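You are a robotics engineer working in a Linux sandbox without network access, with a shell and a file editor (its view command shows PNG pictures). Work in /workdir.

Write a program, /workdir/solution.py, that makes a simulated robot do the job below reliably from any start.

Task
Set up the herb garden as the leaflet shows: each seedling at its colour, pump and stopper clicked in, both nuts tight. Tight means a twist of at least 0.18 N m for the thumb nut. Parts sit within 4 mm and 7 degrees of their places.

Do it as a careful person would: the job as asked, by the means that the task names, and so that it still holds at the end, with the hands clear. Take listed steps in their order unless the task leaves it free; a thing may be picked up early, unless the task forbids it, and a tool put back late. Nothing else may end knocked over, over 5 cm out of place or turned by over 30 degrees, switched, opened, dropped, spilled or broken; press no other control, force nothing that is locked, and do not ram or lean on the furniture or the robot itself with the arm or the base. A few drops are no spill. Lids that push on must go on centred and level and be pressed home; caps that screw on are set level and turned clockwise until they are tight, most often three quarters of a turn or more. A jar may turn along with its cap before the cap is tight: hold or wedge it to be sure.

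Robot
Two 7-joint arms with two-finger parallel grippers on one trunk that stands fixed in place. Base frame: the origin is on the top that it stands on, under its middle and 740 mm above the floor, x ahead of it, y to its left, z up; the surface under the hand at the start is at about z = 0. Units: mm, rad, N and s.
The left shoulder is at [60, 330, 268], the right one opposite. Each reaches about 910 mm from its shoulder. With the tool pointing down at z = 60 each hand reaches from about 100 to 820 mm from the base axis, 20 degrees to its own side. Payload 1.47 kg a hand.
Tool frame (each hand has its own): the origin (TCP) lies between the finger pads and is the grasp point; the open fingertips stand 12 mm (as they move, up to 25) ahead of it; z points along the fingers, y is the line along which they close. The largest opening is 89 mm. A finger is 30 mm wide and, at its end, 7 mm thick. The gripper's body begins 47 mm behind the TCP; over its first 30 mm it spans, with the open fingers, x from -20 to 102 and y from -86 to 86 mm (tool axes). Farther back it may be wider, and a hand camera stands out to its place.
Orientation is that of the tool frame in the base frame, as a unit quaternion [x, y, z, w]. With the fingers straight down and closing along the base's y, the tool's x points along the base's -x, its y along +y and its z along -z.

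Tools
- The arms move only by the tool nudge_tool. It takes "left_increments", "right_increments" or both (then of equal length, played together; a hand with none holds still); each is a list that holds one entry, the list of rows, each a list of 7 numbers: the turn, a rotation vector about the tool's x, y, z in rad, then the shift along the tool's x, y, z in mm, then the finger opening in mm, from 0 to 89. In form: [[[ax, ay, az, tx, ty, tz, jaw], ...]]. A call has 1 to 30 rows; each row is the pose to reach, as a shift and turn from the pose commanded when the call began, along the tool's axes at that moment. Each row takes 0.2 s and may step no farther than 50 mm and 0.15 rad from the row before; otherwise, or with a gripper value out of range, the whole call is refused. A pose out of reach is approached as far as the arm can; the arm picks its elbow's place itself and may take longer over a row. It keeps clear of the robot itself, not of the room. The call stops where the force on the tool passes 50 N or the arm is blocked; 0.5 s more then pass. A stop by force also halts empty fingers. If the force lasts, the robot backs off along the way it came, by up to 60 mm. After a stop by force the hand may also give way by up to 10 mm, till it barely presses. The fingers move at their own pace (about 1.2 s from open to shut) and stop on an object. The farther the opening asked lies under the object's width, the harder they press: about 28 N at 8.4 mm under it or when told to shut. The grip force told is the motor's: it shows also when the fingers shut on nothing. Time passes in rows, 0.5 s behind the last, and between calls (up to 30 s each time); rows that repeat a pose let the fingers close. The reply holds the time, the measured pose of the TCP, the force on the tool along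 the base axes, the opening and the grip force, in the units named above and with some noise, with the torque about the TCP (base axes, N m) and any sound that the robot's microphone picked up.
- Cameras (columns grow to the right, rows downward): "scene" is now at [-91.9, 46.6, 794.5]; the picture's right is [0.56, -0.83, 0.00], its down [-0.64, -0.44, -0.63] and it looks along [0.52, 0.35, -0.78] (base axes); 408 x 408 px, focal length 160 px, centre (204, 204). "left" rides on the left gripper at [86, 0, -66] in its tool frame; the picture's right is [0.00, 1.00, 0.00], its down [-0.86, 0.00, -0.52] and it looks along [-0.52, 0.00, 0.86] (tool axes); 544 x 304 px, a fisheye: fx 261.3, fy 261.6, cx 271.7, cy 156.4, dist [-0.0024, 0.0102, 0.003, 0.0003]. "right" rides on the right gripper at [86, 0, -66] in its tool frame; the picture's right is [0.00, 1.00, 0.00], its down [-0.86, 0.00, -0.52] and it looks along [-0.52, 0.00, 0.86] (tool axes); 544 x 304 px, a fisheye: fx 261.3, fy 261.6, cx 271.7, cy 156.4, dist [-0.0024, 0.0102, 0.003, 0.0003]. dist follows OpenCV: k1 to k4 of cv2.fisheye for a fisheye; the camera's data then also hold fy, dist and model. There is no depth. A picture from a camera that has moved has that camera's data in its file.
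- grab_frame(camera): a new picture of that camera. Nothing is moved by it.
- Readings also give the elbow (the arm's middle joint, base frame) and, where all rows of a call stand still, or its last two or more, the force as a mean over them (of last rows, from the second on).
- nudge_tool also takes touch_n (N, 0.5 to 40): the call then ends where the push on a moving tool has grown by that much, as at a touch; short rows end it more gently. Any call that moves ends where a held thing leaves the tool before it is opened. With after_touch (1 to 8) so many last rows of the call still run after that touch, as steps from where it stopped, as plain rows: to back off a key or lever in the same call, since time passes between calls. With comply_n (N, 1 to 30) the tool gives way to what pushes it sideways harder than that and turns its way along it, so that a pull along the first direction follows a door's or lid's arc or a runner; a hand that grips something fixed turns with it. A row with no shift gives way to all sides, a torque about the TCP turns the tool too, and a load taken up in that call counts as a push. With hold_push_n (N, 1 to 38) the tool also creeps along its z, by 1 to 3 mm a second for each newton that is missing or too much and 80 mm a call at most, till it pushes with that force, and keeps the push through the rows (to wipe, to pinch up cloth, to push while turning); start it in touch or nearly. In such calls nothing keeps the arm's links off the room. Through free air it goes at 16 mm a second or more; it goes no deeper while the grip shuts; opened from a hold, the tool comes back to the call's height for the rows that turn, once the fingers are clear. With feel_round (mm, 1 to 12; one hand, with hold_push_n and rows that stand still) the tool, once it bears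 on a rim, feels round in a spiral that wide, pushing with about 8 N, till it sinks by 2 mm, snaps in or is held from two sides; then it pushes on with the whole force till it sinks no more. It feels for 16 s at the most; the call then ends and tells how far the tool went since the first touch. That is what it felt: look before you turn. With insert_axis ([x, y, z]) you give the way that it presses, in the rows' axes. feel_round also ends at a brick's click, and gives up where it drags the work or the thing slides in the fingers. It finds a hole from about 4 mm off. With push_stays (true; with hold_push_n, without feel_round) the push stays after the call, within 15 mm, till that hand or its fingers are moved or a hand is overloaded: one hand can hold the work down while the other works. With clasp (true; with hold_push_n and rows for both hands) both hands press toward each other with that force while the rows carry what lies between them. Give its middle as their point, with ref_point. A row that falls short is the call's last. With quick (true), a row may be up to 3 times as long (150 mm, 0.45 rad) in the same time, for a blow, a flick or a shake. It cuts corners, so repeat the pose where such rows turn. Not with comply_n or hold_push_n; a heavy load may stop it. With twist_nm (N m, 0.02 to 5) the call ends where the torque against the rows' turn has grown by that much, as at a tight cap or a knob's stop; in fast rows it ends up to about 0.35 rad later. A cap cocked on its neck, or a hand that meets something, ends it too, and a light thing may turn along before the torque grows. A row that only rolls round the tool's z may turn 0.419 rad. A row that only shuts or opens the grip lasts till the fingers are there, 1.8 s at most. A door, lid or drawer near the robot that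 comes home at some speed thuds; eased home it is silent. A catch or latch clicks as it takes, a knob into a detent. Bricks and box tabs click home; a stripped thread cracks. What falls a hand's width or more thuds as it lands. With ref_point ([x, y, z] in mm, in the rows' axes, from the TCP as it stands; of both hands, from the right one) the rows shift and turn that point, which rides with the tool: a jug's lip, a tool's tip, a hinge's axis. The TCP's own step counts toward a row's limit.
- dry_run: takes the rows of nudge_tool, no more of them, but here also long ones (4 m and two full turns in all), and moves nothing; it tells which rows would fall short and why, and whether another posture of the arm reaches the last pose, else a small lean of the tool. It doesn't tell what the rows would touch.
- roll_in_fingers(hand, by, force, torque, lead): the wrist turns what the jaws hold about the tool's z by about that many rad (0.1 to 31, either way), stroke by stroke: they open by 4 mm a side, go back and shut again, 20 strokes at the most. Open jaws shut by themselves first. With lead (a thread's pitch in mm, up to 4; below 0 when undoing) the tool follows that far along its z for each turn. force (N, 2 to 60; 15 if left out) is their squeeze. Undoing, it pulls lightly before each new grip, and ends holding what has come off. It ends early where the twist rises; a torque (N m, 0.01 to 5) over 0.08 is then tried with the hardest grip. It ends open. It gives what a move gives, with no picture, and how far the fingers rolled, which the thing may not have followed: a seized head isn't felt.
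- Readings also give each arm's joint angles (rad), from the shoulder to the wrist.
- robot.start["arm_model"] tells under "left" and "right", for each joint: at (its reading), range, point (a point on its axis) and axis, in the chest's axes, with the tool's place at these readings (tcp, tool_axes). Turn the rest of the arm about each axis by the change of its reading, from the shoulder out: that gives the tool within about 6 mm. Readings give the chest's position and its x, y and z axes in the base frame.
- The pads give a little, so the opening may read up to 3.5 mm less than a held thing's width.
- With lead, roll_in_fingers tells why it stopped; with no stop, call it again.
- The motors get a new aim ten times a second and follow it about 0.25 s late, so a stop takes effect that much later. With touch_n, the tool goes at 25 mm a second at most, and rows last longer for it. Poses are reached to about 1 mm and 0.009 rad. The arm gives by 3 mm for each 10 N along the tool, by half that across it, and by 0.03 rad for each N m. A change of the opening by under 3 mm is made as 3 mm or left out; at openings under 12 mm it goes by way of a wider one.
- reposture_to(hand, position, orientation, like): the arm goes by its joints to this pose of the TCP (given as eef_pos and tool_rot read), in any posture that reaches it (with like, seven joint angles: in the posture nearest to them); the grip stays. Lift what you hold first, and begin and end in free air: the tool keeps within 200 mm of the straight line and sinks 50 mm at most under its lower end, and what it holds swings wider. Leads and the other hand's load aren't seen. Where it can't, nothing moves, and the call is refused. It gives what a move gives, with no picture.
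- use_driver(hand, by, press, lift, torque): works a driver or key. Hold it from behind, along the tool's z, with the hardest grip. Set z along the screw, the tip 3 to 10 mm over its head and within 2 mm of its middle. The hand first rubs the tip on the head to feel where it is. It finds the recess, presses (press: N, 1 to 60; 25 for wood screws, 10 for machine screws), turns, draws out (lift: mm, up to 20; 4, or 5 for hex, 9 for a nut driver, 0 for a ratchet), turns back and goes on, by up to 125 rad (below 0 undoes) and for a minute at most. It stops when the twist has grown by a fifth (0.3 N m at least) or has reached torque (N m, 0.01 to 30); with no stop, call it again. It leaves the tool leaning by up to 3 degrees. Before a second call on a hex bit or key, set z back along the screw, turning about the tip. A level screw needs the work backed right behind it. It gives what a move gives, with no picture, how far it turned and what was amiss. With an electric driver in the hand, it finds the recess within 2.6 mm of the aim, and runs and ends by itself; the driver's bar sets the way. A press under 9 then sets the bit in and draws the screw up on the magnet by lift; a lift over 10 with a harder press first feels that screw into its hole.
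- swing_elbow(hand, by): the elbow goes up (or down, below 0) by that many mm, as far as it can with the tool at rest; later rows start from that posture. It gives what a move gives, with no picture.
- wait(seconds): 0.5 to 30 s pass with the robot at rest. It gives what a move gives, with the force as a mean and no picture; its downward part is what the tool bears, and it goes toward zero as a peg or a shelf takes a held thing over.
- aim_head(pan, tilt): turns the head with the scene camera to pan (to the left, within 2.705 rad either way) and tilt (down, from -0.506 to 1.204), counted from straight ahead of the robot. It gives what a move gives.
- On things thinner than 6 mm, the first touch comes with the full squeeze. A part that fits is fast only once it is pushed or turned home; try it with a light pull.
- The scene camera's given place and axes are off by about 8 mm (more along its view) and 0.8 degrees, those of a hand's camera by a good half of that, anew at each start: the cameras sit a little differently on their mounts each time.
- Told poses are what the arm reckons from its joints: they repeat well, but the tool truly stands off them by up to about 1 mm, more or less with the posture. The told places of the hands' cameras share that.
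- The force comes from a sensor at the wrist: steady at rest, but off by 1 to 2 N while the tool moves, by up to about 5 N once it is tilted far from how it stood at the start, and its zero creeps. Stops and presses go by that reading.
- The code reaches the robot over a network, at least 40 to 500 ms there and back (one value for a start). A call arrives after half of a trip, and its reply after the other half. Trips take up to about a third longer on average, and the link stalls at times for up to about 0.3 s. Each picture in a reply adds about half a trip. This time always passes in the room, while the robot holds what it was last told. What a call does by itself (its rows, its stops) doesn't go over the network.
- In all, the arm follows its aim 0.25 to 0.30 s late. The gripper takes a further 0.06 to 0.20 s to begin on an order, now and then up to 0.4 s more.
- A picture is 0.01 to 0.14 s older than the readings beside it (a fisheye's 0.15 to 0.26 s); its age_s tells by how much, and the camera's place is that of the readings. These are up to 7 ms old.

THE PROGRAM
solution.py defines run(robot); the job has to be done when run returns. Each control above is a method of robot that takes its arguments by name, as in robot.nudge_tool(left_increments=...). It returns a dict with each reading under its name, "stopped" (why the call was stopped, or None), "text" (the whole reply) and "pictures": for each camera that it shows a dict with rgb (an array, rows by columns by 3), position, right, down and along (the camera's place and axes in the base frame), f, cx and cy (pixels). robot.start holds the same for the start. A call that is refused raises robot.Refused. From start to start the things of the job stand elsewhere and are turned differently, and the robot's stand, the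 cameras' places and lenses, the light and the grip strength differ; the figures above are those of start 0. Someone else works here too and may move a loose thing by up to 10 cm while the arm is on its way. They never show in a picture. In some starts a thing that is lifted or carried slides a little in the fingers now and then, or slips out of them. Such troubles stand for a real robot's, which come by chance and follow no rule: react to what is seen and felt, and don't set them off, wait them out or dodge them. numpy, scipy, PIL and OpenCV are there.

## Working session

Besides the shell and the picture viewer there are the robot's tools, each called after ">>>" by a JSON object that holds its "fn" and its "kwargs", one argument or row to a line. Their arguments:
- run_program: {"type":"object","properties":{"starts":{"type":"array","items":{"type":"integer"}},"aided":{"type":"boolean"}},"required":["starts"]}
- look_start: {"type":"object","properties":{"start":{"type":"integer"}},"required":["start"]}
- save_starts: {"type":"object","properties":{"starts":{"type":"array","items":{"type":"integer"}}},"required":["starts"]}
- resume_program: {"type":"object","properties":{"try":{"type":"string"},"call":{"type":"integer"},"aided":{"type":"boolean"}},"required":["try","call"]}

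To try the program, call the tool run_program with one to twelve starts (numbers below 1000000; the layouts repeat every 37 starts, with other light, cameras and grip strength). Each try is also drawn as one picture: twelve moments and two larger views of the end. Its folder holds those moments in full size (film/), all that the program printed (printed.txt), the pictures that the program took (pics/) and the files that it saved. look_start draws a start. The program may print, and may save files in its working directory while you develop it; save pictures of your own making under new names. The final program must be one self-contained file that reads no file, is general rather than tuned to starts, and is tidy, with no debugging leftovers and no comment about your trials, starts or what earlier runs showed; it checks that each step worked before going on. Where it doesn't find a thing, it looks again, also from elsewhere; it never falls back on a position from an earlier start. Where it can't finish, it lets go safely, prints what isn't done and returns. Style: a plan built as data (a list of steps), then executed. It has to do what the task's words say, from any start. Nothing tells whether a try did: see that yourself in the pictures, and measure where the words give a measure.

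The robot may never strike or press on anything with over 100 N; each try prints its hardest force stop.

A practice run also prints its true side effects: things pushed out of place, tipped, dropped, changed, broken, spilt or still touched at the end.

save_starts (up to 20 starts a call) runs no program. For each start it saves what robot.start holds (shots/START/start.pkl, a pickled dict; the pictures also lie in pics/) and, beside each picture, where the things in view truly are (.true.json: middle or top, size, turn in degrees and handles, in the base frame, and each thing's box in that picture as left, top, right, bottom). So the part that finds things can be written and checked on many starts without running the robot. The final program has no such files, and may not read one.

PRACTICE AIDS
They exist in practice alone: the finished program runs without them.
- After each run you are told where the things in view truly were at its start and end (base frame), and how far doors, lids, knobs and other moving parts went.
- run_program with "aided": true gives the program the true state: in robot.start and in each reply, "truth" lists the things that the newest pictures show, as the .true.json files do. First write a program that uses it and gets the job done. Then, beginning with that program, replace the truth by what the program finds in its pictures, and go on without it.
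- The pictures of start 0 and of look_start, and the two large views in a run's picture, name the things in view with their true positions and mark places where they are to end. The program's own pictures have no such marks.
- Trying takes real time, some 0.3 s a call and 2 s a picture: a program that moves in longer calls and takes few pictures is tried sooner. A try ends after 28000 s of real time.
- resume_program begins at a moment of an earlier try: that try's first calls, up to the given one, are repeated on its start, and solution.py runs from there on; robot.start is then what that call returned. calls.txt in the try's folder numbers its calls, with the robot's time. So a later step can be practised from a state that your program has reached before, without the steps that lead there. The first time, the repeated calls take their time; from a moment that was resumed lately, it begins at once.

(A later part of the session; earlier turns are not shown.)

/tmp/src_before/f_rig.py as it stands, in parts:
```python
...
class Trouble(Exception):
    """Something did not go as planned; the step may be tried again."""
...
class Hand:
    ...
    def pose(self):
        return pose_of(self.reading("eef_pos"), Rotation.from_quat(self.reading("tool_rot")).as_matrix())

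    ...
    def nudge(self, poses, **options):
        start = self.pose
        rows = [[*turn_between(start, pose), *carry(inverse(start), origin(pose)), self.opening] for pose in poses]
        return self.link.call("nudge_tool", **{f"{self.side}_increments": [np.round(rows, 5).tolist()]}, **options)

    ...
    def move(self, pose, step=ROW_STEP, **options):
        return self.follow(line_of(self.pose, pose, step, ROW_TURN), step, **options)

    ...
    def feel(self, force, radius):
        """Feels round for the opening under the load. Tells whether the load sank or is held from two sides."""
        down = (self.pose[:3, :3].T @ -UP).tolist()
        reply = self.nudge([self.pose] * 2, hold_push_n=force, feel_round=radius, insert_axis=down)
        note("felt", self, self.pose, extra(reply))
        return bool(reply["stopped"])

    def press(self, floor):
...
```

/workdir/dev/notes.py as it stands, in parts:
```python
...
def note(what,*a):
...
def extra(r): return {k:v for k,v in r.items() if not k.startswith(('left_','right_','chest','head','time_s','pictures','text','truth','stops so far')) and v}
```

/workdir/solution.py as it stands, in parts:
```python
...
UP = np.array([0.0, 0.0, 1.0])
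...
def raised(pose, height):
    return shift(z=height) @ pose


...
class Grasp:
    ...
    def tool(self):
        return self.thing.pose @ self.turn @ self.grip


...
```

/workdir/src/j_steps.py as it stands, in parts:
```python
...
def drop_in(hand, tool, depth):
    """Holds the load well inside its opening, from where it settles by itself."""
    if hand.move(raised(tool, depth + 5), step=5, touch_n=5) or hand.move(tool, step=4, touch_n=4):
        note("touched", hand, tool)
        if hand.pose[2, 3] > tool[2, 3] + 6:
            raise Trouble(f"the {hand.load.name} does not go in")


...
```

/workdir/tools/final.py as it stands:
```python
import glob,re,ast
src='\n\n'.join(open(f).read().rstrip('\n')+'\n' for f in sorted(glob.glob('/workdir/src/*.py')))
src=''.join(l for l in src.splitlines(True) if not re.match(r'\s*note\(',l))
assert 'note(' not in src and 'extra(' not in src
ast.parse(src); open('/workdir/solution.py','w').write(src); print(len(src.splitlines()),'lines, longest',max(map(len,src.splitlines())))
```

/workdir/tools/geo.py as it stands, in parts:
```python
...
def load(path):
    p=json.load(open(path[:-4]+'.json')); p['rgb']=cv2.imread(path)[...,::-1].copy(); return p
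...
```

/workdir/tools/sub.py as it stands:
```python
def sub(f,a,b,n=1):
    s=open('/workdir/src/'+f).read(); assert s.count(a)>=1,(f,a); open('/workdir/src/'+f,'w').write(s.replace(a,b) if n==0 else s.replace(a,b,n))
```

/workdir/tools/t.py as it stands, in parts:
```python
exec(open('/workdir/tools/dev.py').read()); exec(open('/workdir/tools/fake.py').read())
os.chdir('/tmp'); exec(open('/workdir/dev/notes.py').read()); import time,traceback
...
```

```bash
cd /workdir; cat src/c_vision.py src/d_finding.py
```

```text
# ---------------------------------------------------------------- pictures

def hues(colours):
    """Two coordinates of colour that do not change with brightness."""
    logs = np.log(np.asarray(colours, np.float32) + 4)
    return np.stack([logs[..., 0] - logs[..., 1], logs[..., 2] - logs[..., 1]], -1)


def features(colours):
    colours = np.asarray(colours, np.float32)
    return np.concatenate([hues(colours), 0.25 * np.log(colours[..., 1:2] + 4)], -1)


class View:
    """A picture with its camera's pose. Colours are scaled so that the table has its nominal tone."""

    def __init__(self, picture, tool=None, opening=None, mount=None, gains=1.0):
        axes = np.array([picture["right"], picture["down"], picture["along"]]).T
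        self.told = pose_of(picture["position"], Rotation.from_matrix(axes).as_matrix())
        self.mount = np.zeros(6) if mount is None else mount
        self.focal = np.array([picture["f"], picture.get("fy", picture["f"])])
        self.centre = np.array([picture["cx"], picture["cy"]])
        self.dist = np.array(picture["dist"]) if picture.get("model") == "fisheye" else None
        self.rgb = picture["rgb"].astype(np.float32) * np.float32(gains)
        self.size = np.array(self.rgb.shape[1::-1])
        self.tool = tool
        self.screens = [] if tool is None else [(finger_pieces(opening), tool)]

    @property
    def pose(self):
        return displaced(self.told, self.mount)

    def project(self, points, pose=None):
        local = carry(inverse(self.pose if pose is None else pose), points)
        if self.dist is None:
            scale = 1 / np.maximum(local[..., 2], 1e-3)
        else:
            radius = np.maximum(np.hypot(local[..., 0], local[..., 1]), 1e-9)
            angle = np.arctan2(radius, local[..., 2])
            scale = angle * np.polyval([*self.dist[::-1], 1], angle * angle) / radius
        return self.centre + self.focal * local[..., :2] * scale[..., None]

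    def rays(self, pixels):
        flat = (np.asarray(pixels, float) - self.centre) / self.focal
        radius = np.maximum(norm(flat), 1e-9)
        angle = np.arctan(radius) if self.dist is None else radius
        for _ in range(0 if self.dist is None else 5):
            angle = radius / np.polyval([*self.dist[::-1], 1], angle * angle)
        local = np.concatenate([flat * (np.sin(angle) / radius)[..., None], np.cos(angle)[..., None]], -1)
        return local @ self.pose[:3, :3].T

    def onto(self, pixels, height):
        """Where the rays through pixels meet a level plane."""
        rays, eye = self.rays(pixels), origin(self.pose)
        return eye + rays * ((height - eye[2]) / np.minimum(rays[..., 2], -1e-3))[..., None]

    def holds(self, pixels, border=3):
        inside = np.all((pixels > border) & (pixels < self.size - 1 - border), -1)
        return inside if self.dist is None else inside & (norm(pixels - self.centre) < 272 - border)

    def indices(self, pixels):
        """The rows and columns nearest to pixels."""
        return tuple(np.moveaxis(np.clip(pixels + 0.5, 0, self.size - 1).astype(int), -1, 0)[::-1])

    def sample(self, pixels, image=None):
        image = self.rgb if image is None else image
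        flat = np.float32(pixels).reshape(-1, 2)
        padded = np.zeros((-(-len(flat) // 1024) * 1024 or 1024, 2), np.float32)
        padded[:len(flat)] = flat
        values = cv2.remap(image, padded.reshape(-1, 1024, 2), None, cv2.INTER_LINEAR)
        return values.reshape(len(padded), -1)[:len(flat)].reshape(np.shape(pixels)[:-1] + image.shape[2:])

    def blurred(self):
        return cv2.GaussianBlur(self.rgb, (0, 0), 1.0)

    def tones(self):
        """For each pixel the index of its tone in SHADES, or -1 where it shows nothing of the room."""
        samples = features([shade for shades in SHADES.values() for shade in shades])
        owners = np.repeat(np.arange(len(SHADES)), [len(shades) for shades in SHADES.values()])
        likeness = features(cv2.GaussianBlur(self.rgb, (0, 0), 0.7)) @ samples.T - 0.5 * np.sum(samples ** 2, 1)
        tones = owners[likeness.argmax(-1)].astype(np.int16)
        tones[~self.holds(np.indices(self.size).T, 0)] = -1
        for pieces, place in self.screens:
            tones[self.silhouette(pieces, place)] = -1
        return tones

    def showing(self, tone):
        return np.isin(self.tones, [list(SHADES).index(look) for look in LOOKS.get(tone, [tone])])

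    def silhouette(self, pieces, pose):
        mask = np.zeros(self.rgb.shape[:2], np.uint8)
        for piece in pieces:
            points = carry(pose, np.linspace(piece.starts, piece.ends, 5).reshape(-1, 3))
            points = points[carry(inverse(self.pose), points)[:, 2] > 10]
            if len(points):
                cv2.fillConvexPoly(mask, cv2.convexHull(np.int32(self.project(points) + 0.5)), 1)
        return mask > 0

    def bareness(self, pieces, pose):
        """For each pixel that a model would fill: whether it shows the bare table instead."""
        filled = self.silhouette([piece for piece in pieces if piece.drawn and piece.tone != "mirror"], pose)
        return self.showing("wood")[filled & (self.tones >= 0)]


def first_hits(pieces, eye, rays):
    """For each line eye + t * ray: the least t at which it meets the model, and the piece met."""
    nearest, which = np.full(len(rays), np.inf), np.full(len(rays), -1)
    holes = []
    for index, piece in reversed(list(enumerate(pieces))):
        enter, leave = piece.crossing(eye, rays)
        if piece.hollow:
            holes.append((enter, leave))
            continue
        for hole_enter, hole_leave in holes:
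            enter = np.where((hole_enter <= enter + 1e-6) & (enter < hole_leave), hole_leave, enter)
        met = (enter < leave - 1e-6) & (leave > 0) & (enter < nearest)
        nearest[met], which[met], holes = enter[met], index, []
    return nearest, which


@functools.cache
def contrast(inside, outside):
    """How an edge between two tones shows: colour weights, then a mark for each tone that can only be its inside.

    The weights answer to the inside tone but hardly to shadows on the outside one. A mirror or a crease has none.
    """
    if "mirror" in (inside, outside) or inside == outside:
        return np.zeros(len(SHADES) + 4)
    own = [tone in LOOKS.get(inside, [inside]) and tone not in LOOKS.get(outside, [outside]) for tone in SHADES]
    inside, outside = np.array(TONES[inside], float), np.array(TONES[outside], float)
    hue = inside - unit(outside) * (inside @ unit(outside))
    return np.r_[unit(hue if norm(hue) > 20 else hue + 0.15 * (inside - outside)), own, 0]


@dataclass
class Edges:
    """Points on a model's visible outlines (model frame), their directions and contrasts."""
    points: np.ndarray
    runs: np.ndarray
    contrasts: np.ndarray

    def seen(self, view, poses):
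        """The points' pixels and the outlines' outward normals in the picture, for one pose or a list of them."""
        turns, shifts = np.swapaxes(poses[..., :3, :3], -1, -2), poses[..., None, :3, 3]
        pixels = view.project(self.points @ turns + shifts)
        run = unit(view.project((self.points + self.runs * 0.5) @ turns + shifts) - pixels)
        return pixels, np.stack([-run[..., 1], run[..., 0]], -1)

    def steps(self, view, pixels, normals, inside, outside):
        """The steps in colour across pixels (rows of one for each point) and how strongly they speak for the edges."""
        step, weights = inside - outside, self.contrasts[:, :3]
        drop = np.where(weights.any(1), np.sum(step * weights, -1), 0.6 * norm(step) - 3)
        beyond = view.tones[view.indices(pixels + 2.5 * normals)]
        within = self.contrasts[:, 3:][np.arange(len(weights)), beyond]
        return drop, drop * (1 - 0.9 * within) / (0.6 * np.sqrt((inside + outside).mean(-1) / 2 + 20))


def visible_edges(pieces, pose, view, others=(), spacing=2.5):
    """The outlines of a model that a view shows against another tone. others holds (pieces, pose) of things around."""
    eye = carry(inverse(pose), origin(view.pose))
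    found = []
    for index, piece in enumerate(pieces):
        if piece.drawn:
            step = max(norm(piece.corners.mean(0) - eye) / view.focal[0] * spacing, np.ptp(piece.corners, axis=0).max() / 70)
            points, runs = piece.outline(eye, step)
            found.append((points, runs, np.full(len(points), index)))
    points, runs, owner = (np.concatenate(column) for column in zip(*found))
    keep = view.holds(view.project(carry(pose, points)), 5)
    points, runs, owner = points[keep], runs[keep], owner[keep]
    rays = points - eye
    outward = unit(np.cross(rays, runs)) * norm(rays)[:, None] / view.focal[0]
    names = np.array([piece.tone for piece in pieces] + ["wood"], object)
    depth, outside = first_hits(pieces, eye, rays + outward * 1.2)
    inside = first_hits(pieces, eye, rays - outward * 0.5)[1]
    keep, behind = (depth > 0.97) & (inside >= 0) & (names[inside] == names[owner]), names[outside]
    for other, place in [*view.screens, *others]:
        if other is not pieces:
            local = inverse(place) @ pose
            for side in (-2, 2):
                reach, met = first_hits(other, carry(local, eye), (rays + outward * side) @ local[:3, :3].T)
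                keep &= reach > 0.985
            nearer = reach < depth
            depth[nearer], behind[nearer] = reach[nearer], [other[index].tone for index in met[nearer]]
    keep &= np.array([tone is not None and (tone != names[k] or pieces[k].crisp) for tone, k in zip(behind, owner)], bool)
    contrasts = [contrast(own, tone) for own, tone in zip(names[owner[keep]], behind[keep])]
    return Edges(points[keep], runs[keep], np.reshape(contrasts, (-1, len(SHADES) + 4)))


def trust_in(strength):
    return 1 - 1 / (1 + np.maximum(strength, 0) ** 2)


def find_edges(view, edges, pose, span):
    """Searches across each predicted edge: the pixel found, its normal and how much to trust it."""
    pixels, normals = edges.seen(view, pose)
    steps = np.arange(-span - 1.5, span + 1.6, 0.5)
    sideways = np.stack([normals[:, 1], -normals[:, 0]], -1)
    line = pixels + steps[:, None, None] * normals
    colours = sum(view.sample(line + sideways * k) for k in (-1, 0, 1)) / 3
    colours = ndimage.gaussian_filter1d(colours, 1.0, axis=0, mode="nearest")
    drop, strength = edges.steps(view, line[2:-2], normals, colours[:-4], colours[4:])
    before, middle, after, steps = drop[:-2], drop[1:-1], drop[2:], steps[3:-3]
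    peaks = np.where((middle >= before) & (middle > after), strength[1:-1], 0)
    best = np.argmax(peaks * np.exp(-0.5 * (steps[:, None] / span) ** 2), 0), np.arange(len(pixels))
    a, b, c = before[best], middle[best], after[best]
    offset = steps[best[0]] + np.clip(0.25 * (a - c) / np.minimum(a - 2 * b + c, -1e-6), -0.25, 0.25)
    return pixels + offset[:, None] * normals, normals, trust_in(peaks[best])


def sweep(pieces, pose, views, reach, others, about, start=0.0):
    """The step from a pose that gives the strongest edges, among many within reach of start along and about the axes of about."""
    scatter = (2 * (np.arange(1500)[:, None] * np.sqrt([2, 3, 5, 7, 11, 13]) + 0.5) % 2 - 1) * reach
    steps = start + scatter
    outlines = [(view, visible_edges(pieces, displaced(about, steps[0]) @ inverse(about) @ pose, view, others, 5.0)) for view in views]
    for _ in range(2):
        moves = np.tile(np.eye(4), (len(steps), 1, 1))
        moves[:, :3, 3], moves[:, :3, :3] = steps[:, :3], Rotation.from_rotvec(steps[:, 3:]).as_matrix()
        poses, scores = about @ moves @ inverse(about) @ pose, np.zeros(len(steps))
        for view, edges in outlines:
            if len(edges.points):
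                pixels, normals = edges.seen(view, poses)
                sides = (view.sample(pixels + normals * k, view.blurred) for k in (-1.5, 1.5))
                scores += trust_in(0.6 * edges.steps(view, pixels, normals, *sides)[1]).sum(1)
        best = steps[np.argsort(-scores)[:6]]
        steps = (best[:, None] + 0.15 * scatter[:100]).reshape(-1, 6)
    return best[0]


@dataclass
class Fit:
    pose: np.ndarray
    quality: float
    count: int
    step: np.ndarray


def fit_model(pieces, pose, views, freedom, spans=(6, 4, 2.5, 2), others=(), about=None, calibrate=None, start=(0,) * 6):
    """Moves a model till its outlines lie on the pictures' edges, searching the spans in pixels in turn.

    freedom is how far it may be off along and about the axes of the frame about (0: not at all).
    It begins at the step start from its pose, and goes back from there in what the pictures leave open.
    With calibrate, likewise for the camera, the views' common mount is corrected too.
    """
    prior = np.concatenate([freedom, np.zeros(6) if calibrate is None else calibrate])
    free = np.flatnonzero(prior)
    state = np.concatenate([start, views[0].mount])
    about = pose if about is None else about
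    offset = inverse(about) @ pose
    for span in spans:
        pose = displaced(about, state) @ offset
        matches = []
        for view in views:
            edges = visible_edges(pieces, pose, view, others)
            if len(edges.points):
                matches.append((view, edges.points, *find_edges(view, edges, pose, span)))
        if sum(len(match[1]) for match in matches) < 8:
            return Fit(pose, 0.0, 0, state[:6])
        trust = np.concatenate([match[4] for match in matches])

        def misses(values):
            moved = displaced(about, values) @ offset
            return np.concatenate([
                np.sum((view.project(carry(moved, points), None if calibrate is None else displaced(view.told, values[6:]))
                        - found) * normals, 1) for view, points, found, normals, _ in matches])

        miss = misses(state)
        slopes = np.stack([(misses(state + np.eye(12)[k] * prior[k] * 0.01) - miss) * 100 for k in free], 1)
        step = np.zeros(len(free))
        for width in np.geomspace(span, max(span / 4, 0.6), 6):
            weight = trust / (1 + ((miss + slopes @ step) / width) ** 2) ** 2
            information = slopes.T @ (slopes * weight[:, None]) + np.eye(len(free))
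            step = -np.linalg.solve(information, slopes.T @ (weight * miss) + state[free] / prior[free])
        state[free] += step * prior[free]
        miss = miss + slopes @ step
        if calibrate is not None:
            views[0].mount[:] = state[6:]
    return Fit(displaced(about, state) @ offset, float(np.mean(trust * np.exp(-0.5 * miss ** 2))), len(miss), state[:6])
# ---------------------------------------------------------------- finding things

BY_THE_WALL = {"leaflet": 225, "carton": 100}
SMALL = 50
SEEN, CLEARLY_SEEN = 0.25, 0.4


def white_balance(picture, before=None):
    """Gains that give the wooden table its nominal tone.

    The table is the warmest large area of a picture, or the area that the gains before would suit.
    """
    colours = cv2.blur(picture["rgb"].astype(np.float32), (3, 3)).reshape(-1, 3)
    colours = colours[colours[:, 1] > 25]
    warmth = np.log((colours[:, 0] + 1) / (colours[:, 2] + 1))
    mode = np.percentile(warmth, 92) if before is None else np.log(before[2] / before[0] * WOOD[0] / WOOD[2])
    for _ in range(4):
        wood = np.abs(warmth - mode) < 0.15
        if wood.sum() < 3000:
            return np.ones(3) if before is None else before
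        mode = np.median(warmth[wood])
    return WOOD / np.median(colours[wood], 0)


def find_mount(picture, tool, gains):
    """A fit whose pose is the shift of a hand's camera from its told place, going by the open fingers in a picture."""
    view = View(picture, gains=gains)
    reach = np.array([10, 10, 20, 0, 0, 0])
    rough = sweep(OPEN_FINGERS, tool, [view], reach, (), view.told)
    fit = fit_model(OPEN_FINGERS, tool, [view], reach, (5, 3, 2, 2), about=view.told, start=rough)
    fit.pose = inverse(view.told) @ tool @ inverse(fit.pose) @ view.told
    return fit


def level_grid(frame, xs, ys, cell):
    xs, ys = np.meshgrid(np.arange(*xs, cell), np.arange(*ys, cell), indexing="ij")
    return carry(frame, np.stack([xs, ys, np.zeros(xs.shape)], -1))


def find_wall(views):
    """The frame of the table's far edge, where the wall stands: x points into the wall."""
    grid = level_grid(np.eye(4), (-900, 1400), (-1400, 1400), 10.0)
    wooden = np.zeros(grid.shape[:2], bool)
    for view in views:
        pixels = view.project(grid)
        colours = view.sample(pixels, cv2.blur(view.rgb, (3, 3)))
        alike = (norm(hues(colours) - hues(WOOD)) < 0.11) & (colours[..., 1] > 40)
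        wooden |= ndimage.binary_opening(alike & view.holds(pixels), iterations=2)
    patches, _ = ndimage.label(ndimage.binary_dilation(wooden, iterations=12))
    points = grid[wooden & (patches == np.argmax(np.bincount(patches[wooden])))][::3]
    yaws = np.arange(-70, 70, 0.5) * DEG
    near, far = np.percentile(points[:, :2] @ [np.cos(yaws), np.sin(yaws)], [0.3, 99.7], axis=0)
    best = np.argmin(far - near)
    return spin(z=yaws[best]) @ shift(x=far[best])


class Chart:
    """What several views together say about a level grid of places."""

    def __init__(self, views, frame, xs, ys, cell):
        self.views, self.frame, self.cell = views, frame, cell
        self.grid = level_grid(frame, xs, ys, cell)
        self.claimed = [np.zeros(view.tones.shape, bool) for view in views]
        self.layers, self.findings = {}, {}

    def claim(self, pieces, pose, tones):
        """Takes the pixels that a known thing explains out of the evidence."""
        for view, claimed in zip(self.views, self.claimed):
            covered = cv2.dilate(np.uint8(view.silhouette(pieces, pose)), np.ones((7, 7))) > 0
            for tone in tones:
                claimed |= covered & view.showing(tone)
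        self.findings.clear()

    def layer(self, height):
        """For each view: the pixel numbers of the places at a height, the weights of their votes and how slanting the sight is."""
        if height not in self.layers:
            points, self.layers[height] = self.grid + height * UP, []
            for view in self.views:
                pixels, rays = view.project(points), points - origin(view.pose)
                where = np.int32(np.ravel_multi_index(view.indices(pixels), view.tones.shape))
                weight = np.minimum(450 / norm(rays), 2) ** 3 * view.holds(pixels, 1) * (view.tones.take(where) >= 0)
                self.layers[height].append((where, np.float16(weight), np.float16(1 - unit(rays)[..., 2] ** 2)))
        return self.layers[height]

    def evidence(self, tone, height, band=False):
        """From 1 where the views agree on a tone at a height to -1 where they see the table. A band shows only from the side."""
        if (tone, height, band) not in self.findings:
            votes, total = 0, 0.05
            for view, claimed, (pixels, weight, slant) in zip(self.views, self.claimed, self.layer(height)):
                alike = cv2.dilate(np.uint8(view.showing(tone) & ~claimed), cv2.getStructuringElement(cv2.MORPH_ELLIPSE, (5, 5)))
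                vote = np.where(alike, np.float32(1), -np.float32(view.showing("wood"))).take(pixels)
                weight = np.float32(weight) * (np.minimum(3 * slant, 1) if band else 1)
                votes, total = votes + weight * vote, total + weight * (0.25 + 0.75 * np.abs(vote))
            self.findings[tone, height, band] = votes / total
        return self.findings[tone, height, band]

    def bare_spots(self):
        """Places on a coarse grid, as rows of x, y and the radius of bare table round them."""
        votes = sum(weight * (view.showing("wood").take(pixels) - 0.6) for view, (pixels, weight, _) in zip(self.views, self.layer(0)))
        radius = ndimage.distance_transform_edt(np.pad(ndimage.binary_closing(votes > 0.02), 1))[1:-1, 1:-1] * self.cell
        return np.dstack([self.grid[..., :2], radius])[::8, ::8].reshape(-1, 3)

    def stencil(self, corners, size, margin=0.0):
        stencil = np.zeros((size, size), np.uint8)
        outline = cv2.convexHull(np.int32((corners[:, 1::-1] / self.cell + size // 2) * 16))
        cv2.fillConvexPoly(stencil, outline, 255, shift=4)
        if margin:
            cv2.polylines(stencil, [outline], True, 255, round(2 * margin / self.cell), shift=4)
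        return stencil.astype(np.float32)

    def scores(self, pieces):
        """How well the pieces would explain the views with their origin at each place."""
        def mean(evidence, stencil):
            return cv2.filter2D(evidence, -1, stencil / stencil.sum(), borderType=cv2.BORDER_CONSTANT)

        corners = np.vstack([piece.corners for piece in pieces])
        size = 2 * int((norm(corners[:, :2]).max() + 30) / self.cell) + 1
        marks = []
        for piece in pieces:
            low, high = piece.corners[:, 2].min(), piece.corners[:, 2].max()
            if piece.tone not in (None, "shade", "soil", "mirror", "pit") and high - low < 55:
                stencil, band = self.stencil(piece.corners, size), piece.band and piece.normals[-1, 2] > 0.9
                marks.append((min(np.count_nonzero(stencil) * self.cell ** 2, 1200) ** 0.5,
                              self.evidence(piece.tone, 6 * round(max((low + high) / 2, high - 12) / 6), band), stencil))
        inside = sum(weight * np.log(np.maximum(mean(evidence, stencil), 0) + 0.01) for weight, evidence, stencil in marks)
        rim = self.stencil(corners, size, 26) - self.stencil(corners, size, 12)
        return np.exp(inside / sum(mark[0] for mark in marks)) * ((1 - mean(marks[0][1], rim)) / 2) ** 3

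    def peaks(self, kind, yaws=None):
        """Likely poses of a kind of part, each with its score."""
        rest, yaws = raised(kind.rest, kind.support), kind.headings(min(12 / kind.reach, 0.4)) if yaws is None else yaws
        scores = np.array([self.scores([piece.placed(spin(z=yaw) @ rest) for piece in kind.model]) for yaw in yaws])
        best, turns = scores.max(0), heading(self.frame) + yaws[scores.argmax(0)]
        tops = (best == ndimage.maximum_filter(best, int(max(kind.reach, 30) / self.cell))) & (best > 0.04)
        return [(score, standing(point, yaw) @ rest) for score, point, yaw in zip(best[tops], self.grid[tops], turns[tops])]


def measure(thing, views, slack, others=(), calibrate=None, turned=False):
    """Fits a resting thing to the views, starting up to slack mm off and, if turned, at any heading."""
    kind, middle = thing.kind, thing.middle
    askew = thing.askew and len(views) > 1
    rise, tilt = (slack, 0.25) if askew else np.multiply(kind.play, (thing.base is None) * (1 if len(views) > 1 else 0.1))
    yaws = kind.headings(np.pi / 6 if kind.reach < SMALL else np.pi)
    twist = min(slack / kind.reach, 0.3) if kind.facets else 0
    freedom, about = np.array([slack, slack, rise, tilt, tilt, twist]), standing(middle)
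    pixels = max(views[0].focal[0] * slack / min(norm(middle - origin(view.pose)) for view in views), 3)
    fits = []
    for yaw in yaws if turned else [0]:
        pose = standing(middle, yaw) @ shift(*-middle) @ thing.pose
        starts = [(np.zeros(6), [*np.geomspace(pixels, 2, 2 + int(2 * np.log(pixels))), 2])]
        if calibrate is None and len(views) < 4:
            starts.append((sweep(kind.model, pose, views, freedom * (1, 1, *[askew] * 3, 1), others, about), (3, 2, 2)))
        fits += [fit_model(kind.model, pose, views, freedom, spans, others, about, calibrate, start) for start, spans in starts]
    for fit in fits:
        bare = np.concatenate([view.bareness(kind.model, fit.pose) for view in views])
        fit.quality *= np.clip((0.85 - bare.sum() / max(len(bare), 1)) / 0.3, 0, 1)
    doubt = 0.15 if len(views) == 1 else 0
    return max(fits, key=lambda fit: fit.quality * fit.count ** 0.3 * (1 - doubt * (fit.pose[:3, 2] @ thing.pose[:3, 2] < 0.8)))


def measure_held(kind, pose, pads, view, others):
    """Fits a held part twice: as it was gripped, and as it may have sagged and swung about the level frame pads since."""
    steady = fit_model(kind.model, pose, [view], np.array([1, 0.5, 0, 0, 0.01, 0]), (3, 2, 2), others, pads)
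    reach = np.array([4, 1, 7, 0.08, 20 / kind.reach, 0])
    slid = []
    for share in (1, 0.7):
        start = sweep(kind.model, pose, [view], reach * share, others, pads, slid[0].step if slid else (0, 0, -5, 0, 0, 0))
        slid.append(fit_model(kind.model, pose, [view], reach / 3, (4, 3, 2, 2), others, pads, start=start))
    return steady, max(slid, key=lambda fit: fit.quality)


def right_way_round(nut, view):
    """A nut's pose, turned end for end if the end that a view shows has its threaded hole where it should not, or lacks it."""
    facing = unit(origin(view.pose) - nut.middle) @ nut.pose[:3, 2]
    end = nut.pose @ shift(z=NUT_TOP * (facing > 0))
    rings = np.array([cone(radius, (0, 1)).corners[:16] for radius in (1, 2.5, 7.5)])
    greens = view.sample(view.project(carry(end, rings)))[..., 1]
    hole = np.percentile(greens[:2], 20) < 0.65 * np.percentile(greens[2], 25)
    return nut.pose @ shift(z=NUT_TOP) @ spin(y=np.pi) if abs(facing) > 0.35 and hole == (facing > 0) else nut.pose


def search(chart, things, robot, trust, spilt):
    """Gives poses to the things that have none, as far as the chart shows them, and returns their scores.

    Nothing is looked for in the robot's solids; trust weighs the places that are left.
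    Only the pump may be lying on its side, unless things have been spilt.
    """
    taken, scores = list(robot), {}

    def claim(thing):
        kind = thing.kind
        chart.claim(kind.hull + kind.model, thing.pose, {piece.tone for piece in kind.model if piece.tone})
        lowered = raised(thing.pose, -carry(thing.pose, kind.corners)[:, 2].min())
        taken.extend(piece.placed(lowered) for piece in kind.hull)

    def possible(guess):
        if guess.name in BY_THE_WALL:
            return abs(carry(inverse(chart.frame), origin(guess.pose))[0] + BY_THE_WALL[guess.name]) < 70
        return all(solid.distance(guess.middle * (1, 1, 0) + UP) > 8 for solid in taken)

    @functools.cache
    def fitted(guess):
        return measure(guess, chart.views, 25 if guess.name in BY_THE_WALL else 12 if guess.kind.reach > SMALL else 6)

    chart.claim(robot, np.eye(4), ["white"])
    for thing in things:
        if thing.pose is not None:
            claim(thing)
    for name, kinds in ATTITUDES.items():
        missing = [thing for thing in things if thing.name == name and thing.pose is None]
        if not missing:
            continue
        yaws = np.arange(-12, 13, 2) * DEG if name in BY_THE_WALL else None
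        guesses = {Thing(name, pose): score for kind in kinds if kind.tilt == 0 or kind.facets and (spilt or name == "pump")
                   for score, pose in chart.peaks(kind, yaws) if score > 0.06 or name in BY_THE_WALL}
        hopes = {guess: score * trust(guess.middle) for guess, score in guesses.items()}
        for thing in missing:
            rivals = list(itertools.islice(filter(possible, sorted(hopes, key=hopes.get, reverse=True)), 4))
            if rivals:
                best = max((guess for guess in rivals if hopes[guess] > 0.4 * hopes[rivals[0]]),
                           key=lambda guess: hopes[guess] * (fitted(guess).quality + 0.1))
                thing.pose, scores[thing] = fitted(best).pose, guesses[best]
                claim(thing)
    return scores
```

```bash
cd /workdir; cat dev/notes.py dev/quick.py dev/record.py tools/build.py tools/n.sh; ls runs | tail -5
```

```text
_B=[]
def _f(v,n=1): return '['+' '.join(f'{x:.{n}f}' for x in v)+']'
def _d(a,b): return _f(carry(inverse(a),origin(b)))+_f(turn_between(a,b)/DEG)
_out=open('notes.txt','w')
def note(what,*a):
    L=_B[0].link; s=f'{L.calls:4d} {L.readings["time_s"]:5.0f} {what} '
    if what=='locate': s+=f'{a[0].name} q{a[1].quality:.2f} n{a[1].count} {_d(a[0].pose,a[1].pose)} at {_f(origin(a[1].pose))}'
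    elif what=='pick': g=a[0]; s+=f'{g.thing.name} {g.hand.side} c{g.cost:.1f} pitch {np.degrees(np.arccos(-g.grip[2,2].clip(-1,1))):.0f} at {_f(origin(g.thing.pose))}'
    elif what=='load': h,f=a; s+=f'{h.load.name} q{f.quality:.2f} n{f.count} {_d(h.pose@h.load_pose,f.pose)}'
    elif a and isinstance(a[0],Hand):
        h=a[0]; s+=f'{h.side} p{_f(origin(h.pose))} F{_f(h.reading("contact_force"))} M{_f(h.reading("moment"),2)} w{h.width} g{h.reading("grip_force")}'+(f' off{_f(origin(h.pose)-origin(a[1]))}' if len(a)>1 else '')+' '+' '.join(map(str,a[2:]))
    else: s+=' '.join(map(str,a))
    if what in('locate','load') and 'truth' in L.readings and (what=='load' or a[0].name!='stud'):
        t=a[0] if what=='locate' else a[0].load; P=a[1].pose if what=='locate' else a[0].pose@a[0].load_pose
        c=carry(P,(0,0,t.kind.height/2)); T=[x for x in L.readings['truth'] if t.name in x['name']]
        if T:
            x=min(T,key=lambda x:norm(x['centre']-c)); d=x['centre']-c
            if what=='load': d=P[:3,:3].T@d
            s=s.split(' sp[')[0]+f' T{_f(d)}t{x["tilt"]}'
    _out.write(s+'\n'); _out.flush()
_init=Bench.__init__
def _binit(self,robot): _init(self,robot); _B[:]=[self]
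Bench.__init__=_binit
def extra(r): return {k:v for k,v in r.items() if not k.startswith(('left_','right_','chest','head','time_s','pictures','text','truth','stops so far')) and v}
import base64,time,traceback
_explore=Bench.explore
def _cached(b):
    st=b.link.robot.start; key=str((st['left_eef_pos'],st['right_eef_pos'],int(np.sum(st['pictures']['scene']['rgb'])//2000000)))
    if key in CACHE:
        poses,mounts,spots=_pickle.loads(base64.b64decode(CACHE[key]))
        for t,p in zip(b.things,poses): t.pose=p
        for h,m in zip(b.hands,mounts): h.mount[:]=m
        b.spots=spots.astype(float); b.fence()
    else:
        _explore(b)
        open('cache.txt','w').write(repr(key)+':'+repr(base64.b64encode(_pickle.dumps(([t.pose for t in b.things],[h.mount for h in b.hands],b.spots.astype(np.float16)))))+',\n')
Bench.explore=_cached
import pickle as _pickle
class _Recorder:
    def __init__(self, robot):
        self._r, self.start, self.Refused, self.log, self.n = robot, robot.start, robot.Refused, [], 0
        self.log.append(('start', {}, robot.start))
    def __getattr__(self, name):
        def call(**kw):
            self.n += 1
            if self.n > 2000: raise SystemExit('budget')
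            reply = getattr(self._r, name)(**kw)
            self.log.append((name, kw, reply))
            return reply
        return call
    def save(self):
        log = []
        for name, kw, reply in self.log:
            reply = dict(reply)
            reply['pictures'] = {c: {**p, 'rgb': cv2.imencode('.png', np.asarray(p['rgb'], np.uint8))[1].tobytes()} for c, p in reply.get('pictures', {}).items()}
            log.append((name, kw, reply))
        _pickle.dump(log, open('log.pkl', 'wb'))
_run = run
def run(robot):
    np.set_printoptions(suppress=True, precision=2, linewidth=200)
    rec = _Recorder(robot)
    try: _run(rec)
    finally: rec.save()
import glob,sys
src='\n\n'.join(open(f).read().rstrip('\n')+'\n' for f in sorted(glob.glob('/workdir/src/*.py')))
for extra in [a for a in sys.argv[1:] if a!='fresh']:
    if extra.endswith('quick.py'): src+='\n\nCACHE={\n'+''.join(open(f).read() for f in sorted(glob.glob('/workdir/runs/*/cache.txt')) if f.split('/')[-2]>'018' and 'fresh' not in sys.argv)+'}\n'
    src+='\n\n'+open(extra).read()
open('/workdir/solution.py','w').write(src)
#!/bin/bash
# n.sh RUN [grep args]
r=$1; shift
sed -E "s/.(left|right) joints allow a turn about the tool's z of.: /T/; s/; the commanded pose is now the measured one//; s/ sp\[.*//; s/'stopped': 'stopped in row [0-9]+ \((left|right) hand\): //; s/'the (left|right) tool went since the first touch'/went/; s/it sank and bears again, or is held from two sides/SANK/; s/\[-?0.0 -?0.0 -?0.0\]//g" /workdir/runs/$r/notes.txt | cut -c1-210 | if [ $# -gt 0 ]; then grep "$@"; else cat; fi
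033_start41
033_start45
033_start46
033_start50
033_start80
```

```bash
cd /workdir; cat > /tmp/e.py <<'EOF'
import sys; sys.path.insert(0,'/workdir/tools')
from sub import sub
sub('j_steps.py','''    if hand.move(raised(tool, depth + 5), step=5, touch_n=5) or hand.move(tool, step=4, touch_n=4):
        note("touched", hand, tool)
        if hand.pose[2, 3] > tool[2, 3] + 6:
            raise Trouble(f"the {hand.load.name} does not go in")
''','''    touched = hand.move(raised(tool, depth + 5), step=5, touch_n=5) or hand.move(tool, step=4, touch_n=4)
    note("dropping", hand, tool, touched)
    if touched and hand.pose[2, 3] > tool[2, 3] + 6:
        raise Trouble(f"the {hand.load.name} does not go in")
''')
sub('f_rig.py','''        """Feels round for the opening under the load. Tells whether the load sank or is held from two sides."""
        down = (self.pose[:3, :3].T @ -UP).tolist()
        reply = self.nudge([self.pose] * 2, hold_push_n=force, feel_round=radius, insert_axis=down)
        note("felt", self, self.pose, extra(reply))
        return bool(reply["stopped"])
''','''        """Feels round for the opening under the load."""
        down = (self.pose[:3, :3].T @ -UP).tolist()
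        self.nudge([self.pose] * 2, hold_push_n=force, feel_round=radius, insert_axis=down)
        note("felt", self, self.pose, self.link.readings["stopped"])
''')
EOF
python3 /tmp/e.py; python3 tools/final.py; cat > tools/unused.py <<'EOF'
import ast,collections,re
src=open('/workdir/solution.py').read(); t=ast.parse(src)
words=collections.Counter(re.findall(r'[A-Za-z_]\w*',re.sub(r'"""(.|\n)*?"""','',src)))
names=set()
for n in ast.walk(t):
    if isinstance(n,(ast.FunctionDef,ast.ClassDef)): names.add(n.name)
    if isinstance(n,ast.Name) and isinstance(n.ctx,ast.Store): names.add(n.id)
    if isinstance(n,ast.Attribute) and isinstance(n.ctx,ast.Store): names.add(n.attr)
    if isinstance(n,ast.arg): names.add(n.arg)
    if isinstance(n,ast.alias): names.add(n.name)
print([n for n in names if words[n]<2])
for f in ast.walk(t):
    if isinstance(f,ast.FunctionDef):
        st={n.id for n in ast.walk(f) if isinstance(n,ast.Name) and isinstance(n.ctx,ast.Store)}|{a.arg for a in f.args.args}
        ld={n.id for n in ast.walk(f) if isinstance(n,ast.Name) and isinstance(n.ctx,ast.Load)}
        if st-ld-{'_','self'}: print(f.name,st-ld-{'_','self'})
for i,l in enumerate(src.splitlines()):
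    if len(l)>130: print(i+1,len(l),l.strip()[:80])
EOF
python3 tools/unused.py; python3 tools/build.py dev/notes.py dev/quick.py dev/record.py fresh; python3 -c "import ast;ast.parse(open('solution.py').read())"
```

```text
2272 lines, longest 138
['__post_init__', 'numpy']
claim {'claimed'}
243 131 pieces = [block(around(DECK_LONG), around(DECK_WIDE), plate, "grey"), cone(9.5, 
271 132 block(*square, (172, rim), "mirror"), block(*square, (8, 172), "mirror", drawn=F
344 132 "carton": Kind([*(block(around(126), around(388), (z, z + 1), tone, drawn=False)
677 135 outlines = [(view, visible_edges(pieces, displaced(about, steps[0]) @ inverse(ab
817 131 """For each view: the pixel numbers of the places at a height, the weights of th
841 135 votes = sum(weight * (view.showing("wood").take(pixels) - 0.6) for view, (pixels
1241 131 self.follow([raised(start, part) for part in (2, 5, 9, 15, 25, 40, 60) if part <
1289 131 """Lists of postures by way of which the hand may get from one end to the other:
1304 133 for pose, near in ((self.pose, self.joints), (goal, arm.postures([goal])[0][0]))
1333 131 ways = np.array([[shift(*carry(spin(z=k * np.pi / 6), (run, 0, 0))) @ top for ru
1485 138 novelty = min([2, *(norm(turn_between(view.tool, pose)) + norm(origin(view.tool)
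1583 136 guesses = [thing] + [Thing(thing.name, place @ kind.rest) for kind in ATTITUDES[
1641 131 poses.append(inverse(kind.rest) @ tool_down(pads, yaw, pitch) @ spin(x=roll) @ s
1854 132 if other.base is None and other.kind.reach < SMALL and norm((other.middle - thin
2125 134 *(Step(herb, "deck", shift(*hole, DECK_THICK - BASKET_RIM + BASKET_FLOOR), set_i
2128 135 *(Step("nut", "lamp", shift(end * SOCKET_X, 0, NUT_SEAT), set_in, 8, (70, 45), d
2154 133 """The hand with the part in it. A part that has missed its seat twice, or a hid
```

>>> {"fn": "run_program", "kwargs": {
  "starts": [87,74,78,83,54,44],
  "aided": true
}}

```text
start 87: the program ran to its end; ended at 1506 s after 672 calls; force stops 0; side effects: none; picture: runs/034_start87/film.png
truly, at the start (base frame, mm): herb garden tank middle [198.0, 595.0, 35.0], turned -157.0 degrees; planting deck middle [247.0, 838.0, 26.0], turned -13.0 degrees; net basket middle [334.0, 400.0, 26.0], turned 118.0 degrees; basil seedling middle [477.0, 99.0, 43.0], turned 163.0 degrees; net basket middle [97.0, 198.0, 26.0], turned -57.0 degrees; thyme seedling middle [209.0, 33.0, 43.0], turned 77.0 degrees; net basket middle [431.0, 280.0, 26.0], turned 146.0 degrees; mint seedling middle [396.0, 50.0, 43.0], turned 168.0 degrees; net basket middle [159.0, 402.0, 26.0], turned 40.0 degrees; sage seedling middle [300.0, 14.0, 43.0], turned 24.0 degrees; lamp post middle [337.0, 990.0, 115.0], turned -87.0 degrees; lamp post middle [401.0, 994.0, 115.0], turned -87.0 degrees; grow lamp middle [447.0, 543.0, 22.0], turned -90.0 degrees; water pump middle [189.0, 294.0, 17.0], turned 25.0 degrees; thumb nut middle [345.0, 303.0, 10.0], turned -10.0 degrees; thumb nut middle [474.0, 188.0, 10.0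], turned -28.0 degrees
truly, at the end (base frame, mm): herb garden tank middle [192.0, 600.0, 35.0], turned -156.0 degrees; planting deck middle [193.0, 601.0, 72.0], turned -156.0 degrees; net basket middle [283.0, 639.0, 52.0], turned 158.0 degrees; basil seedling middle [283.0, 640.0, 72.0], turned -98.0 degrees; net basket middle [177.0, 592.0, 52.0], turned -150.0 degrees; thyme seedling middle [231.0, 616.0, 72.0], turned -139.0 degrees; net basket middle [230.0, 616.0, 52.0], turned -83.0 degrees; mint seedling middle [176.0, 592.0, 72.0], turned 133.0 degrees; net basket middle [123.0, 569.0, 52.0], turned 156.0 degrees; sage seedling middle [124.0, 570.0, 72.0], turned 123.0 degrees; lamp post middle [42.0, 534.0, 115.0], turned 114.0 degrees; lamp post middle [343.0, 666.0, 115.0], turned 22.0 degrees; grow lamp middle [192.0, 600.0, 204.0], turned -156.0 degrees; thumb nut middle [41.0, 534.0, 220.0], turned -53.0 degrees; thumb nut middle [343.0, 667.0, 219.0], turned 95.0 degrees

start 74: the program ran to its end; ended at 1766 s after 619 calls; force stops 0; side effects: none; picture: runs/034_start74/film.png
truly, at the start (base frame, mm): herb garden tank middle [161.0, 575.0, 35.0], turned 91.0 degrees; planting deck middle [344.0, 875.0, 26.0], turned 2.0 degrees; net basket middle [349.0, 465.0, 26.0], turned -6.0 degrees; basil seedling middle [352.0, 145.0, 47.0], turned -90.0 degrees; net basket middle [124.0, 225.0, 26.0], turned -143.0 degrees; thyme seedling middle [213.0, 67.0, 43.0], turned -91.0 degrees; net basket middle [631.0, 183.0, 26.0], turned 172.0 degrees; mint seedling middle [489.0, 77.0, 43.0], turned -167.0 degrees; net basket middle [377.0, 267.0, 26.0], turned -20.0 degrees; sage seedling middle [406.0, 14.0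, 43.0], turned 127.0 degrees; lamp post middle [206.0, 983.0, 115.0], turned -55.0 degrees; lamp post middle [258.0, 1020.0, 115.0], turned -55.0 degrees; grow lamp middle [424.0, 597.0, 22.0], turned -92.0 degrees; water pump middle [248.0, 273.0, 17.0], turned -116.0 degrees; thumb nut middle [404.0, 367.0, 10.0], turned 96.0 degrees; thumb nut middle [459.0, 290.0, 10.0], turned -168.0 degrees
truly, at the end (base frame, mm): herb garden tank middle [164.0, 575.0, 35.0], turned 91.0 degrees; planting deck middle [163.0, 575.0, 72.0], turned 91.0 degrees; net basket middle [162.0, 534.0, 52.0], turned -3.0 degrees; basil seedling middle [163.0, 476.0, 72.0], turned 0.0 degrees; net basket middle [161.0, 651.0, 52.0], turned -25.0 degrees; thyme seedling middle [162.0, 533.0, 72.0], turned 59.0 degrees; net basket middle [162.0, 593.0, 52.0], turned -38.0 degrees; mint seedling middle [162.0, 593.0, 72.0], turned -46.0 degrees; net basket middle [163.0, 476.0, 52.0], turned 90.0 degrees; sage seedling middle [161.0, 651.0, 72.0], turned -23.0 degrees; lamp post middle [166.0, 412.0, 115.0], turned 91.0 degrees; lamp post middle [161.0, 739.0, 115.0], turned 179.0 degrees; grow lamp middle [164.0, 575.0, 204.0], turned -89.0 degrees; thumb nut middle [166.0, 412.0, 220.0], turned -12.0 degrees; thumb nut middle [161.0, 738.0, 219.0], turned 164.0 degrees; filler stopper middle [162.0, 697.0, 70.0], turned -89.0 degrees

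start 78: the program ran to its end; ended at 1704 s after 712 calls; force stops 0; side effects: none; picture: runs/034_start78/film.png
truly, at the start (base frame, mm): herb garden tank middle [202.0, 543.0, 35.0], turned 13.0 degrees; planting deck middle [463.0, 775.0, 26.0], turned 0.0 degrees; net basket middle [612.0, 151.0, 26.0], turned 2.0 degrees; basil seedling middle [524.0, 101.0, 43.0], turned -52.0 degrees; net basket middle [330.0, 174.0, 26.0], turned 142.0 degrees; thyme seedling middle [142.0, 82.0, 43.0], turned -152.0 degrees; net basket middle [356.0, 319.0, 26.0], turned 135.0 degrees; mint seedling middle [412.0, 45.0, 47.0], turned -90.0 degrees; net basket middle [536.0, 173.0, 26.0], turned 47.0 degrees; sage seedling middle [304.0, 46.0, 47.0], turned -90.0 degrees; lamp post middle [265.0, 892.0, 115.0], turned -95.0 degrees; lamp post middle [328.0, 886.0, 115.0], turned -95.0 degrees; grow lamp middle [444.0, 444.0, 22.0], turned -96.0 degrees; water pump middle [243.0, 137.0, 17.0], turned -4.0 degrees; thumb nut middle [396.0, 194.0, 10.0], turned -9.0 degrees; thumb nut middle [461.0, 169.0, 10.0], turned 173.0 degrees
truly, at the end (base frame, mm): herb garden tank middle [199.0, 537.0, 35.0], turned 12.0 degrees; planting deck middle [199.0, 538.0, 72.0], turned 12.0 degrees; net basket middle [272.0, 556.0, 52.0], turned -106.0 degrees; basil seedling middle [102.0, 520.0, 72.0], turned 51.0 degrees; net basket middle [103.0, 520.0, 52.0], turned -113.0 degrees; thyme seedling middle [159.0, 532.0, 72.0], turned -23.0 degrees; net basket middle [160.0, 532.0, 52.0], turned -138.0 degrees; mint seedling middle [216.0, 544.0, 72.0], turned 27.0 degrees; net basket middle [216.0, 544.0, 52.0], turned 179.0 degrees; sage seedling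 middle [273.0, 556.0, 72.0], turned 145.0 degrees; lamp post middle [359.0, 572.0, 115.0], turned -80.0 degrees; lamp post middle [38.0, 503.0, 115.0], turned 11.0 degrees; grow lamp middle [199.0, 538.0, 204.0], turned -168.0 degrees; thumb nut middle [359.0, 572.0, 219.0], turned 176.0 degrees; filler stopper middle [318.0, 564.0, 70.0], turned 12.0 degrees
Trying again: the deck does not go in

start 83: the program ran to its end; ended at 1747 s after 742 calls; force stops 0; side effects: none; picture: runs/034_start83/film.png
truly, at the start (base frame, mm): herb garden tank middle [251.0, 400.0, 35.0], turned -87.0 degrees; planting deck middle [304.0, 677.0, 26.0], turned 174.0 degrees; net basket middle [412.0, -104.0, 26.0], turned -66.0 degrees; basil seedling middle [338.0, -43.0, 43.0], turned 8.0 degrees; net basket middle [-21.0, 132.0, 26.0], turned 162.0 degrees; thyme seedling middle [81.0, -82.0, 43.0], turned -110.0 degrees; net basket middle [96.0, 210.0, 26.0], turned 155.0 degrees; mint seedling middle [334.0, 88.0, 43.0], turned -116.0 degrees; net basket middle [462.0, 37.0, 26.0], turned -151.0 degrees; sage seedling middle [245.0, -72.0, 43.0], turned -16.0 degrees; lamp post middle [215.0, 820.0, 115.0], turned -64.0 degrees; lamp post middle [272.0, 849.0, 115.0], turned -64.0 degrees; grow lamp middle [368.0, 401.0, 22.0], turned -89.0 degrees; water pump middle [214.0, 125.0, 17.0], turned 27.0 degrees; thumb nut middle [336.0, 177.0, 10.0], turned -174.0 degrees; thumb nut middle [400.0, 153.0, 10.0], turned 84.0 degrees
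truly, at the end (base frame, mm): herb garden tank middle [249.0, 399.0, 35.0], turned -87.0 degrees; planting deck middle [249.0, 400.0, 72.0], turned -87.0 degrees; basil seedling middle [245.0, 497.0, 72.0], turned 103.0 degrees; net basket middle [252.0, 382.0, 52.0], turned -45.0 degrees; thyme seedling middle [249.0, 439.0, 72.0], turned -15.0 degrees; net basket middle [254.0, 323.0, 52.0], turned -86.0 degrees; mint seedling middle [251.0, 382.0, 72.0], turned -50.0 degrees; net basket middle [249.0, 439.0, 52.0], turned -147.0 degrees; sage seedling middle [254.0, 323.0, 72.0], turned -88.0 degrees; lamp post middle [259.0, 235.0, 115.0], turned -178.0 degrees; grow lamp middle [251.0, 398.0, 204.0], turned -86.0 degrees; thumb nut middle [259.0, 235.0, 219.0], turned 138.0 degrees; thumb nut middle [240.0, 563.0, 219.0], turned 88.0 degrees
Trying again: reposture_to was refused: it found no way there; nothing moved
Trying again: reposture_to was refused: it found no way there; nothing moved
Trying again: reposture_to was refused: it found no way there; nothing moved
Trying again: reposture_to was refused: it found no way there; nothing moved
Trying again: reposture_to was refused: it found no way there; nothing moved

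start 54: the program ran to its end; ended at 1509 s after 626 calls; force stops 0; side effects: none; picture: runs/034_start54/film.png
truly, at the start (base frame, mm): herb garden tank middle [247.0, 517.0, 35.0], turned -92.0 degrees; planting deck middle [105.0, 702.0, 12.0], turned 89.0 degrees; net basket middle [38.0, 457.0, 26.0], turned 123.0 degrees; basil seedling middle [311.0, 162.0, 43.0], turned 102.0 degrees; net basket middle [562.0, 228.0, 26.0], turned 48.0 degrees; thyme seedling middle [288.0, -23.0, 43.0], turned -167.0 degrees; net basket middle [511.0, 143.0, 26.0], turned -38.0 degrees; mint seedling middle [385.0, 156.0, 43.0], turned 151.0 degrees; net basket middle [461.0, 237.0, 26.0], turned -38.0 degrees; sage seedling middle [248.0, 95.0, 47.0], turned -90.0 degrees; lamp post middle [168.0, 935.0, 115.0], turned -77.0 degrees; lamp post middle [230.0, 950.0, 115.0], turned -77.0 degrees; grow lamp middle [372.0, 486.0, 22.0], turned -89.0 degrees; water pump middle [177.0, 239.0, 17.0], turned -6.0 degrees; thumb nut middle [326.0, 226.0, 10.0], turned -90.0 degrees; thumb nut middle [477.0, 306.0, 10.0], turned -98.0 degrees
truly, at the end (base frame, mm): herb garden tank middle [242.0, 524.0, 35.0], turned -91.0 degrees; planting deck middle [243.0, 524.0, 72.0], turned -91.0 degrees; net basket middle [244.0, 448.0, 52.0], turned 56.0 degrees; sage seedling middle [245.0, 448.0, 72.0], turned 0.0 degrees; lamp post middle [240.0, 360.0, 115.0], turned 177.0 degrees; grow lamp middle [244.0, 523.0, 204.0], turned -91.0 degrees; thumb nut middle [246.0, 687.0, 219.0], turned 66.0 degrees

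start 44: the program ran to its end; ended at 1720 s after 729 calls; force stops 0; side effects: none; picture: runs/034_start44/film.png
truly, at the start (base frame, mm): herb garden tank middle [291.0, 267.0, 35.0], turned -91.0 degrees; planting deck middle [148.0, 541.0, 23.0], turned -173.0 degrees; net basket middle [79.0, 136.0, 26.0], turned -58.0 degrees; basil seedling middle [380.0, -263.0, 43.0], turned -55.0 degrees; net basket middle [596.0, -100.0, 26.0], turned -156.0 degrees; thyme seedling middle [113.0, -68.0, 43.0], turned 150.0 degrees; net basket middle [312.0, -78.0, 26.0], turned -162.0 degrees; mint seedling middle [406.0, -155.0, 47.0], turned -90.0 degrees; net basket middle [518.0, -15.0, 26.0], turned 76.0 degrees; sage seedling middle [298.0, -155.0, 47.0], turned -90.0 degrees; lamp post middle [290.0, 673.0, 115.0], turned -78.0 degrees; lamp post middle [352.0, 687.0, 115.0], turned -78.0 degrees; grow lamp middle [440.0, 267.0, 22.0], turned -97.0 degrees; water pump middle [223.0, 10.0, 17.0], turned 140.0 degrees; thumb nut middle [375.0, -19.0, 10.0], turned -87.0 degrees; thumb nut middle [426.0, -29.0, 10.0], turned 9.0 degrees
truly, at the end (base frame, mm): herb garden tank middle [287.0, 268.0, 35.0], turned -91.0 degrees; planting deck middle [289.0, 268.0, 72.0], turned -91.0 degrees; net basket middle [290.0, 192.0, 52.0], turned 17.0 degrees; basil seedling middle [292.0, 366.0, 72.0], turned -145.0 degrees; net basket middle [290.0, 250.0, 52.0], turned 143.0 degrees; thyme seedling middle [291.0, 309.0, 72.0], turned -74.0 degrees; net basket middle [292.0, 366.0, 52.0], turned 77.0 degrees; mint seedling middle [289.0, 249.0, 72.0], turned 75.0 degrees; net basket middle [291.0, 309.0, 52.0], turned 16.0 degrees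; sage seedling middle [290.0, 192.0, 72.0], turned -61.0 degrees; lamp post middle [289.0, 431.0, 115.0], turned 89.0 degrees; lamp post middle [286.0, 104.0, 115.0], turned -2.0 degrees; grow lamp middle [288.0, 268.0, 204.0], turned -90.0 degrees; thumb nut middle [286.0, 104.0, 219.0], turned -109.0 degrees; thumb nut middle [289.0, 431.0, 219.0], turned 9.0 degrees
```

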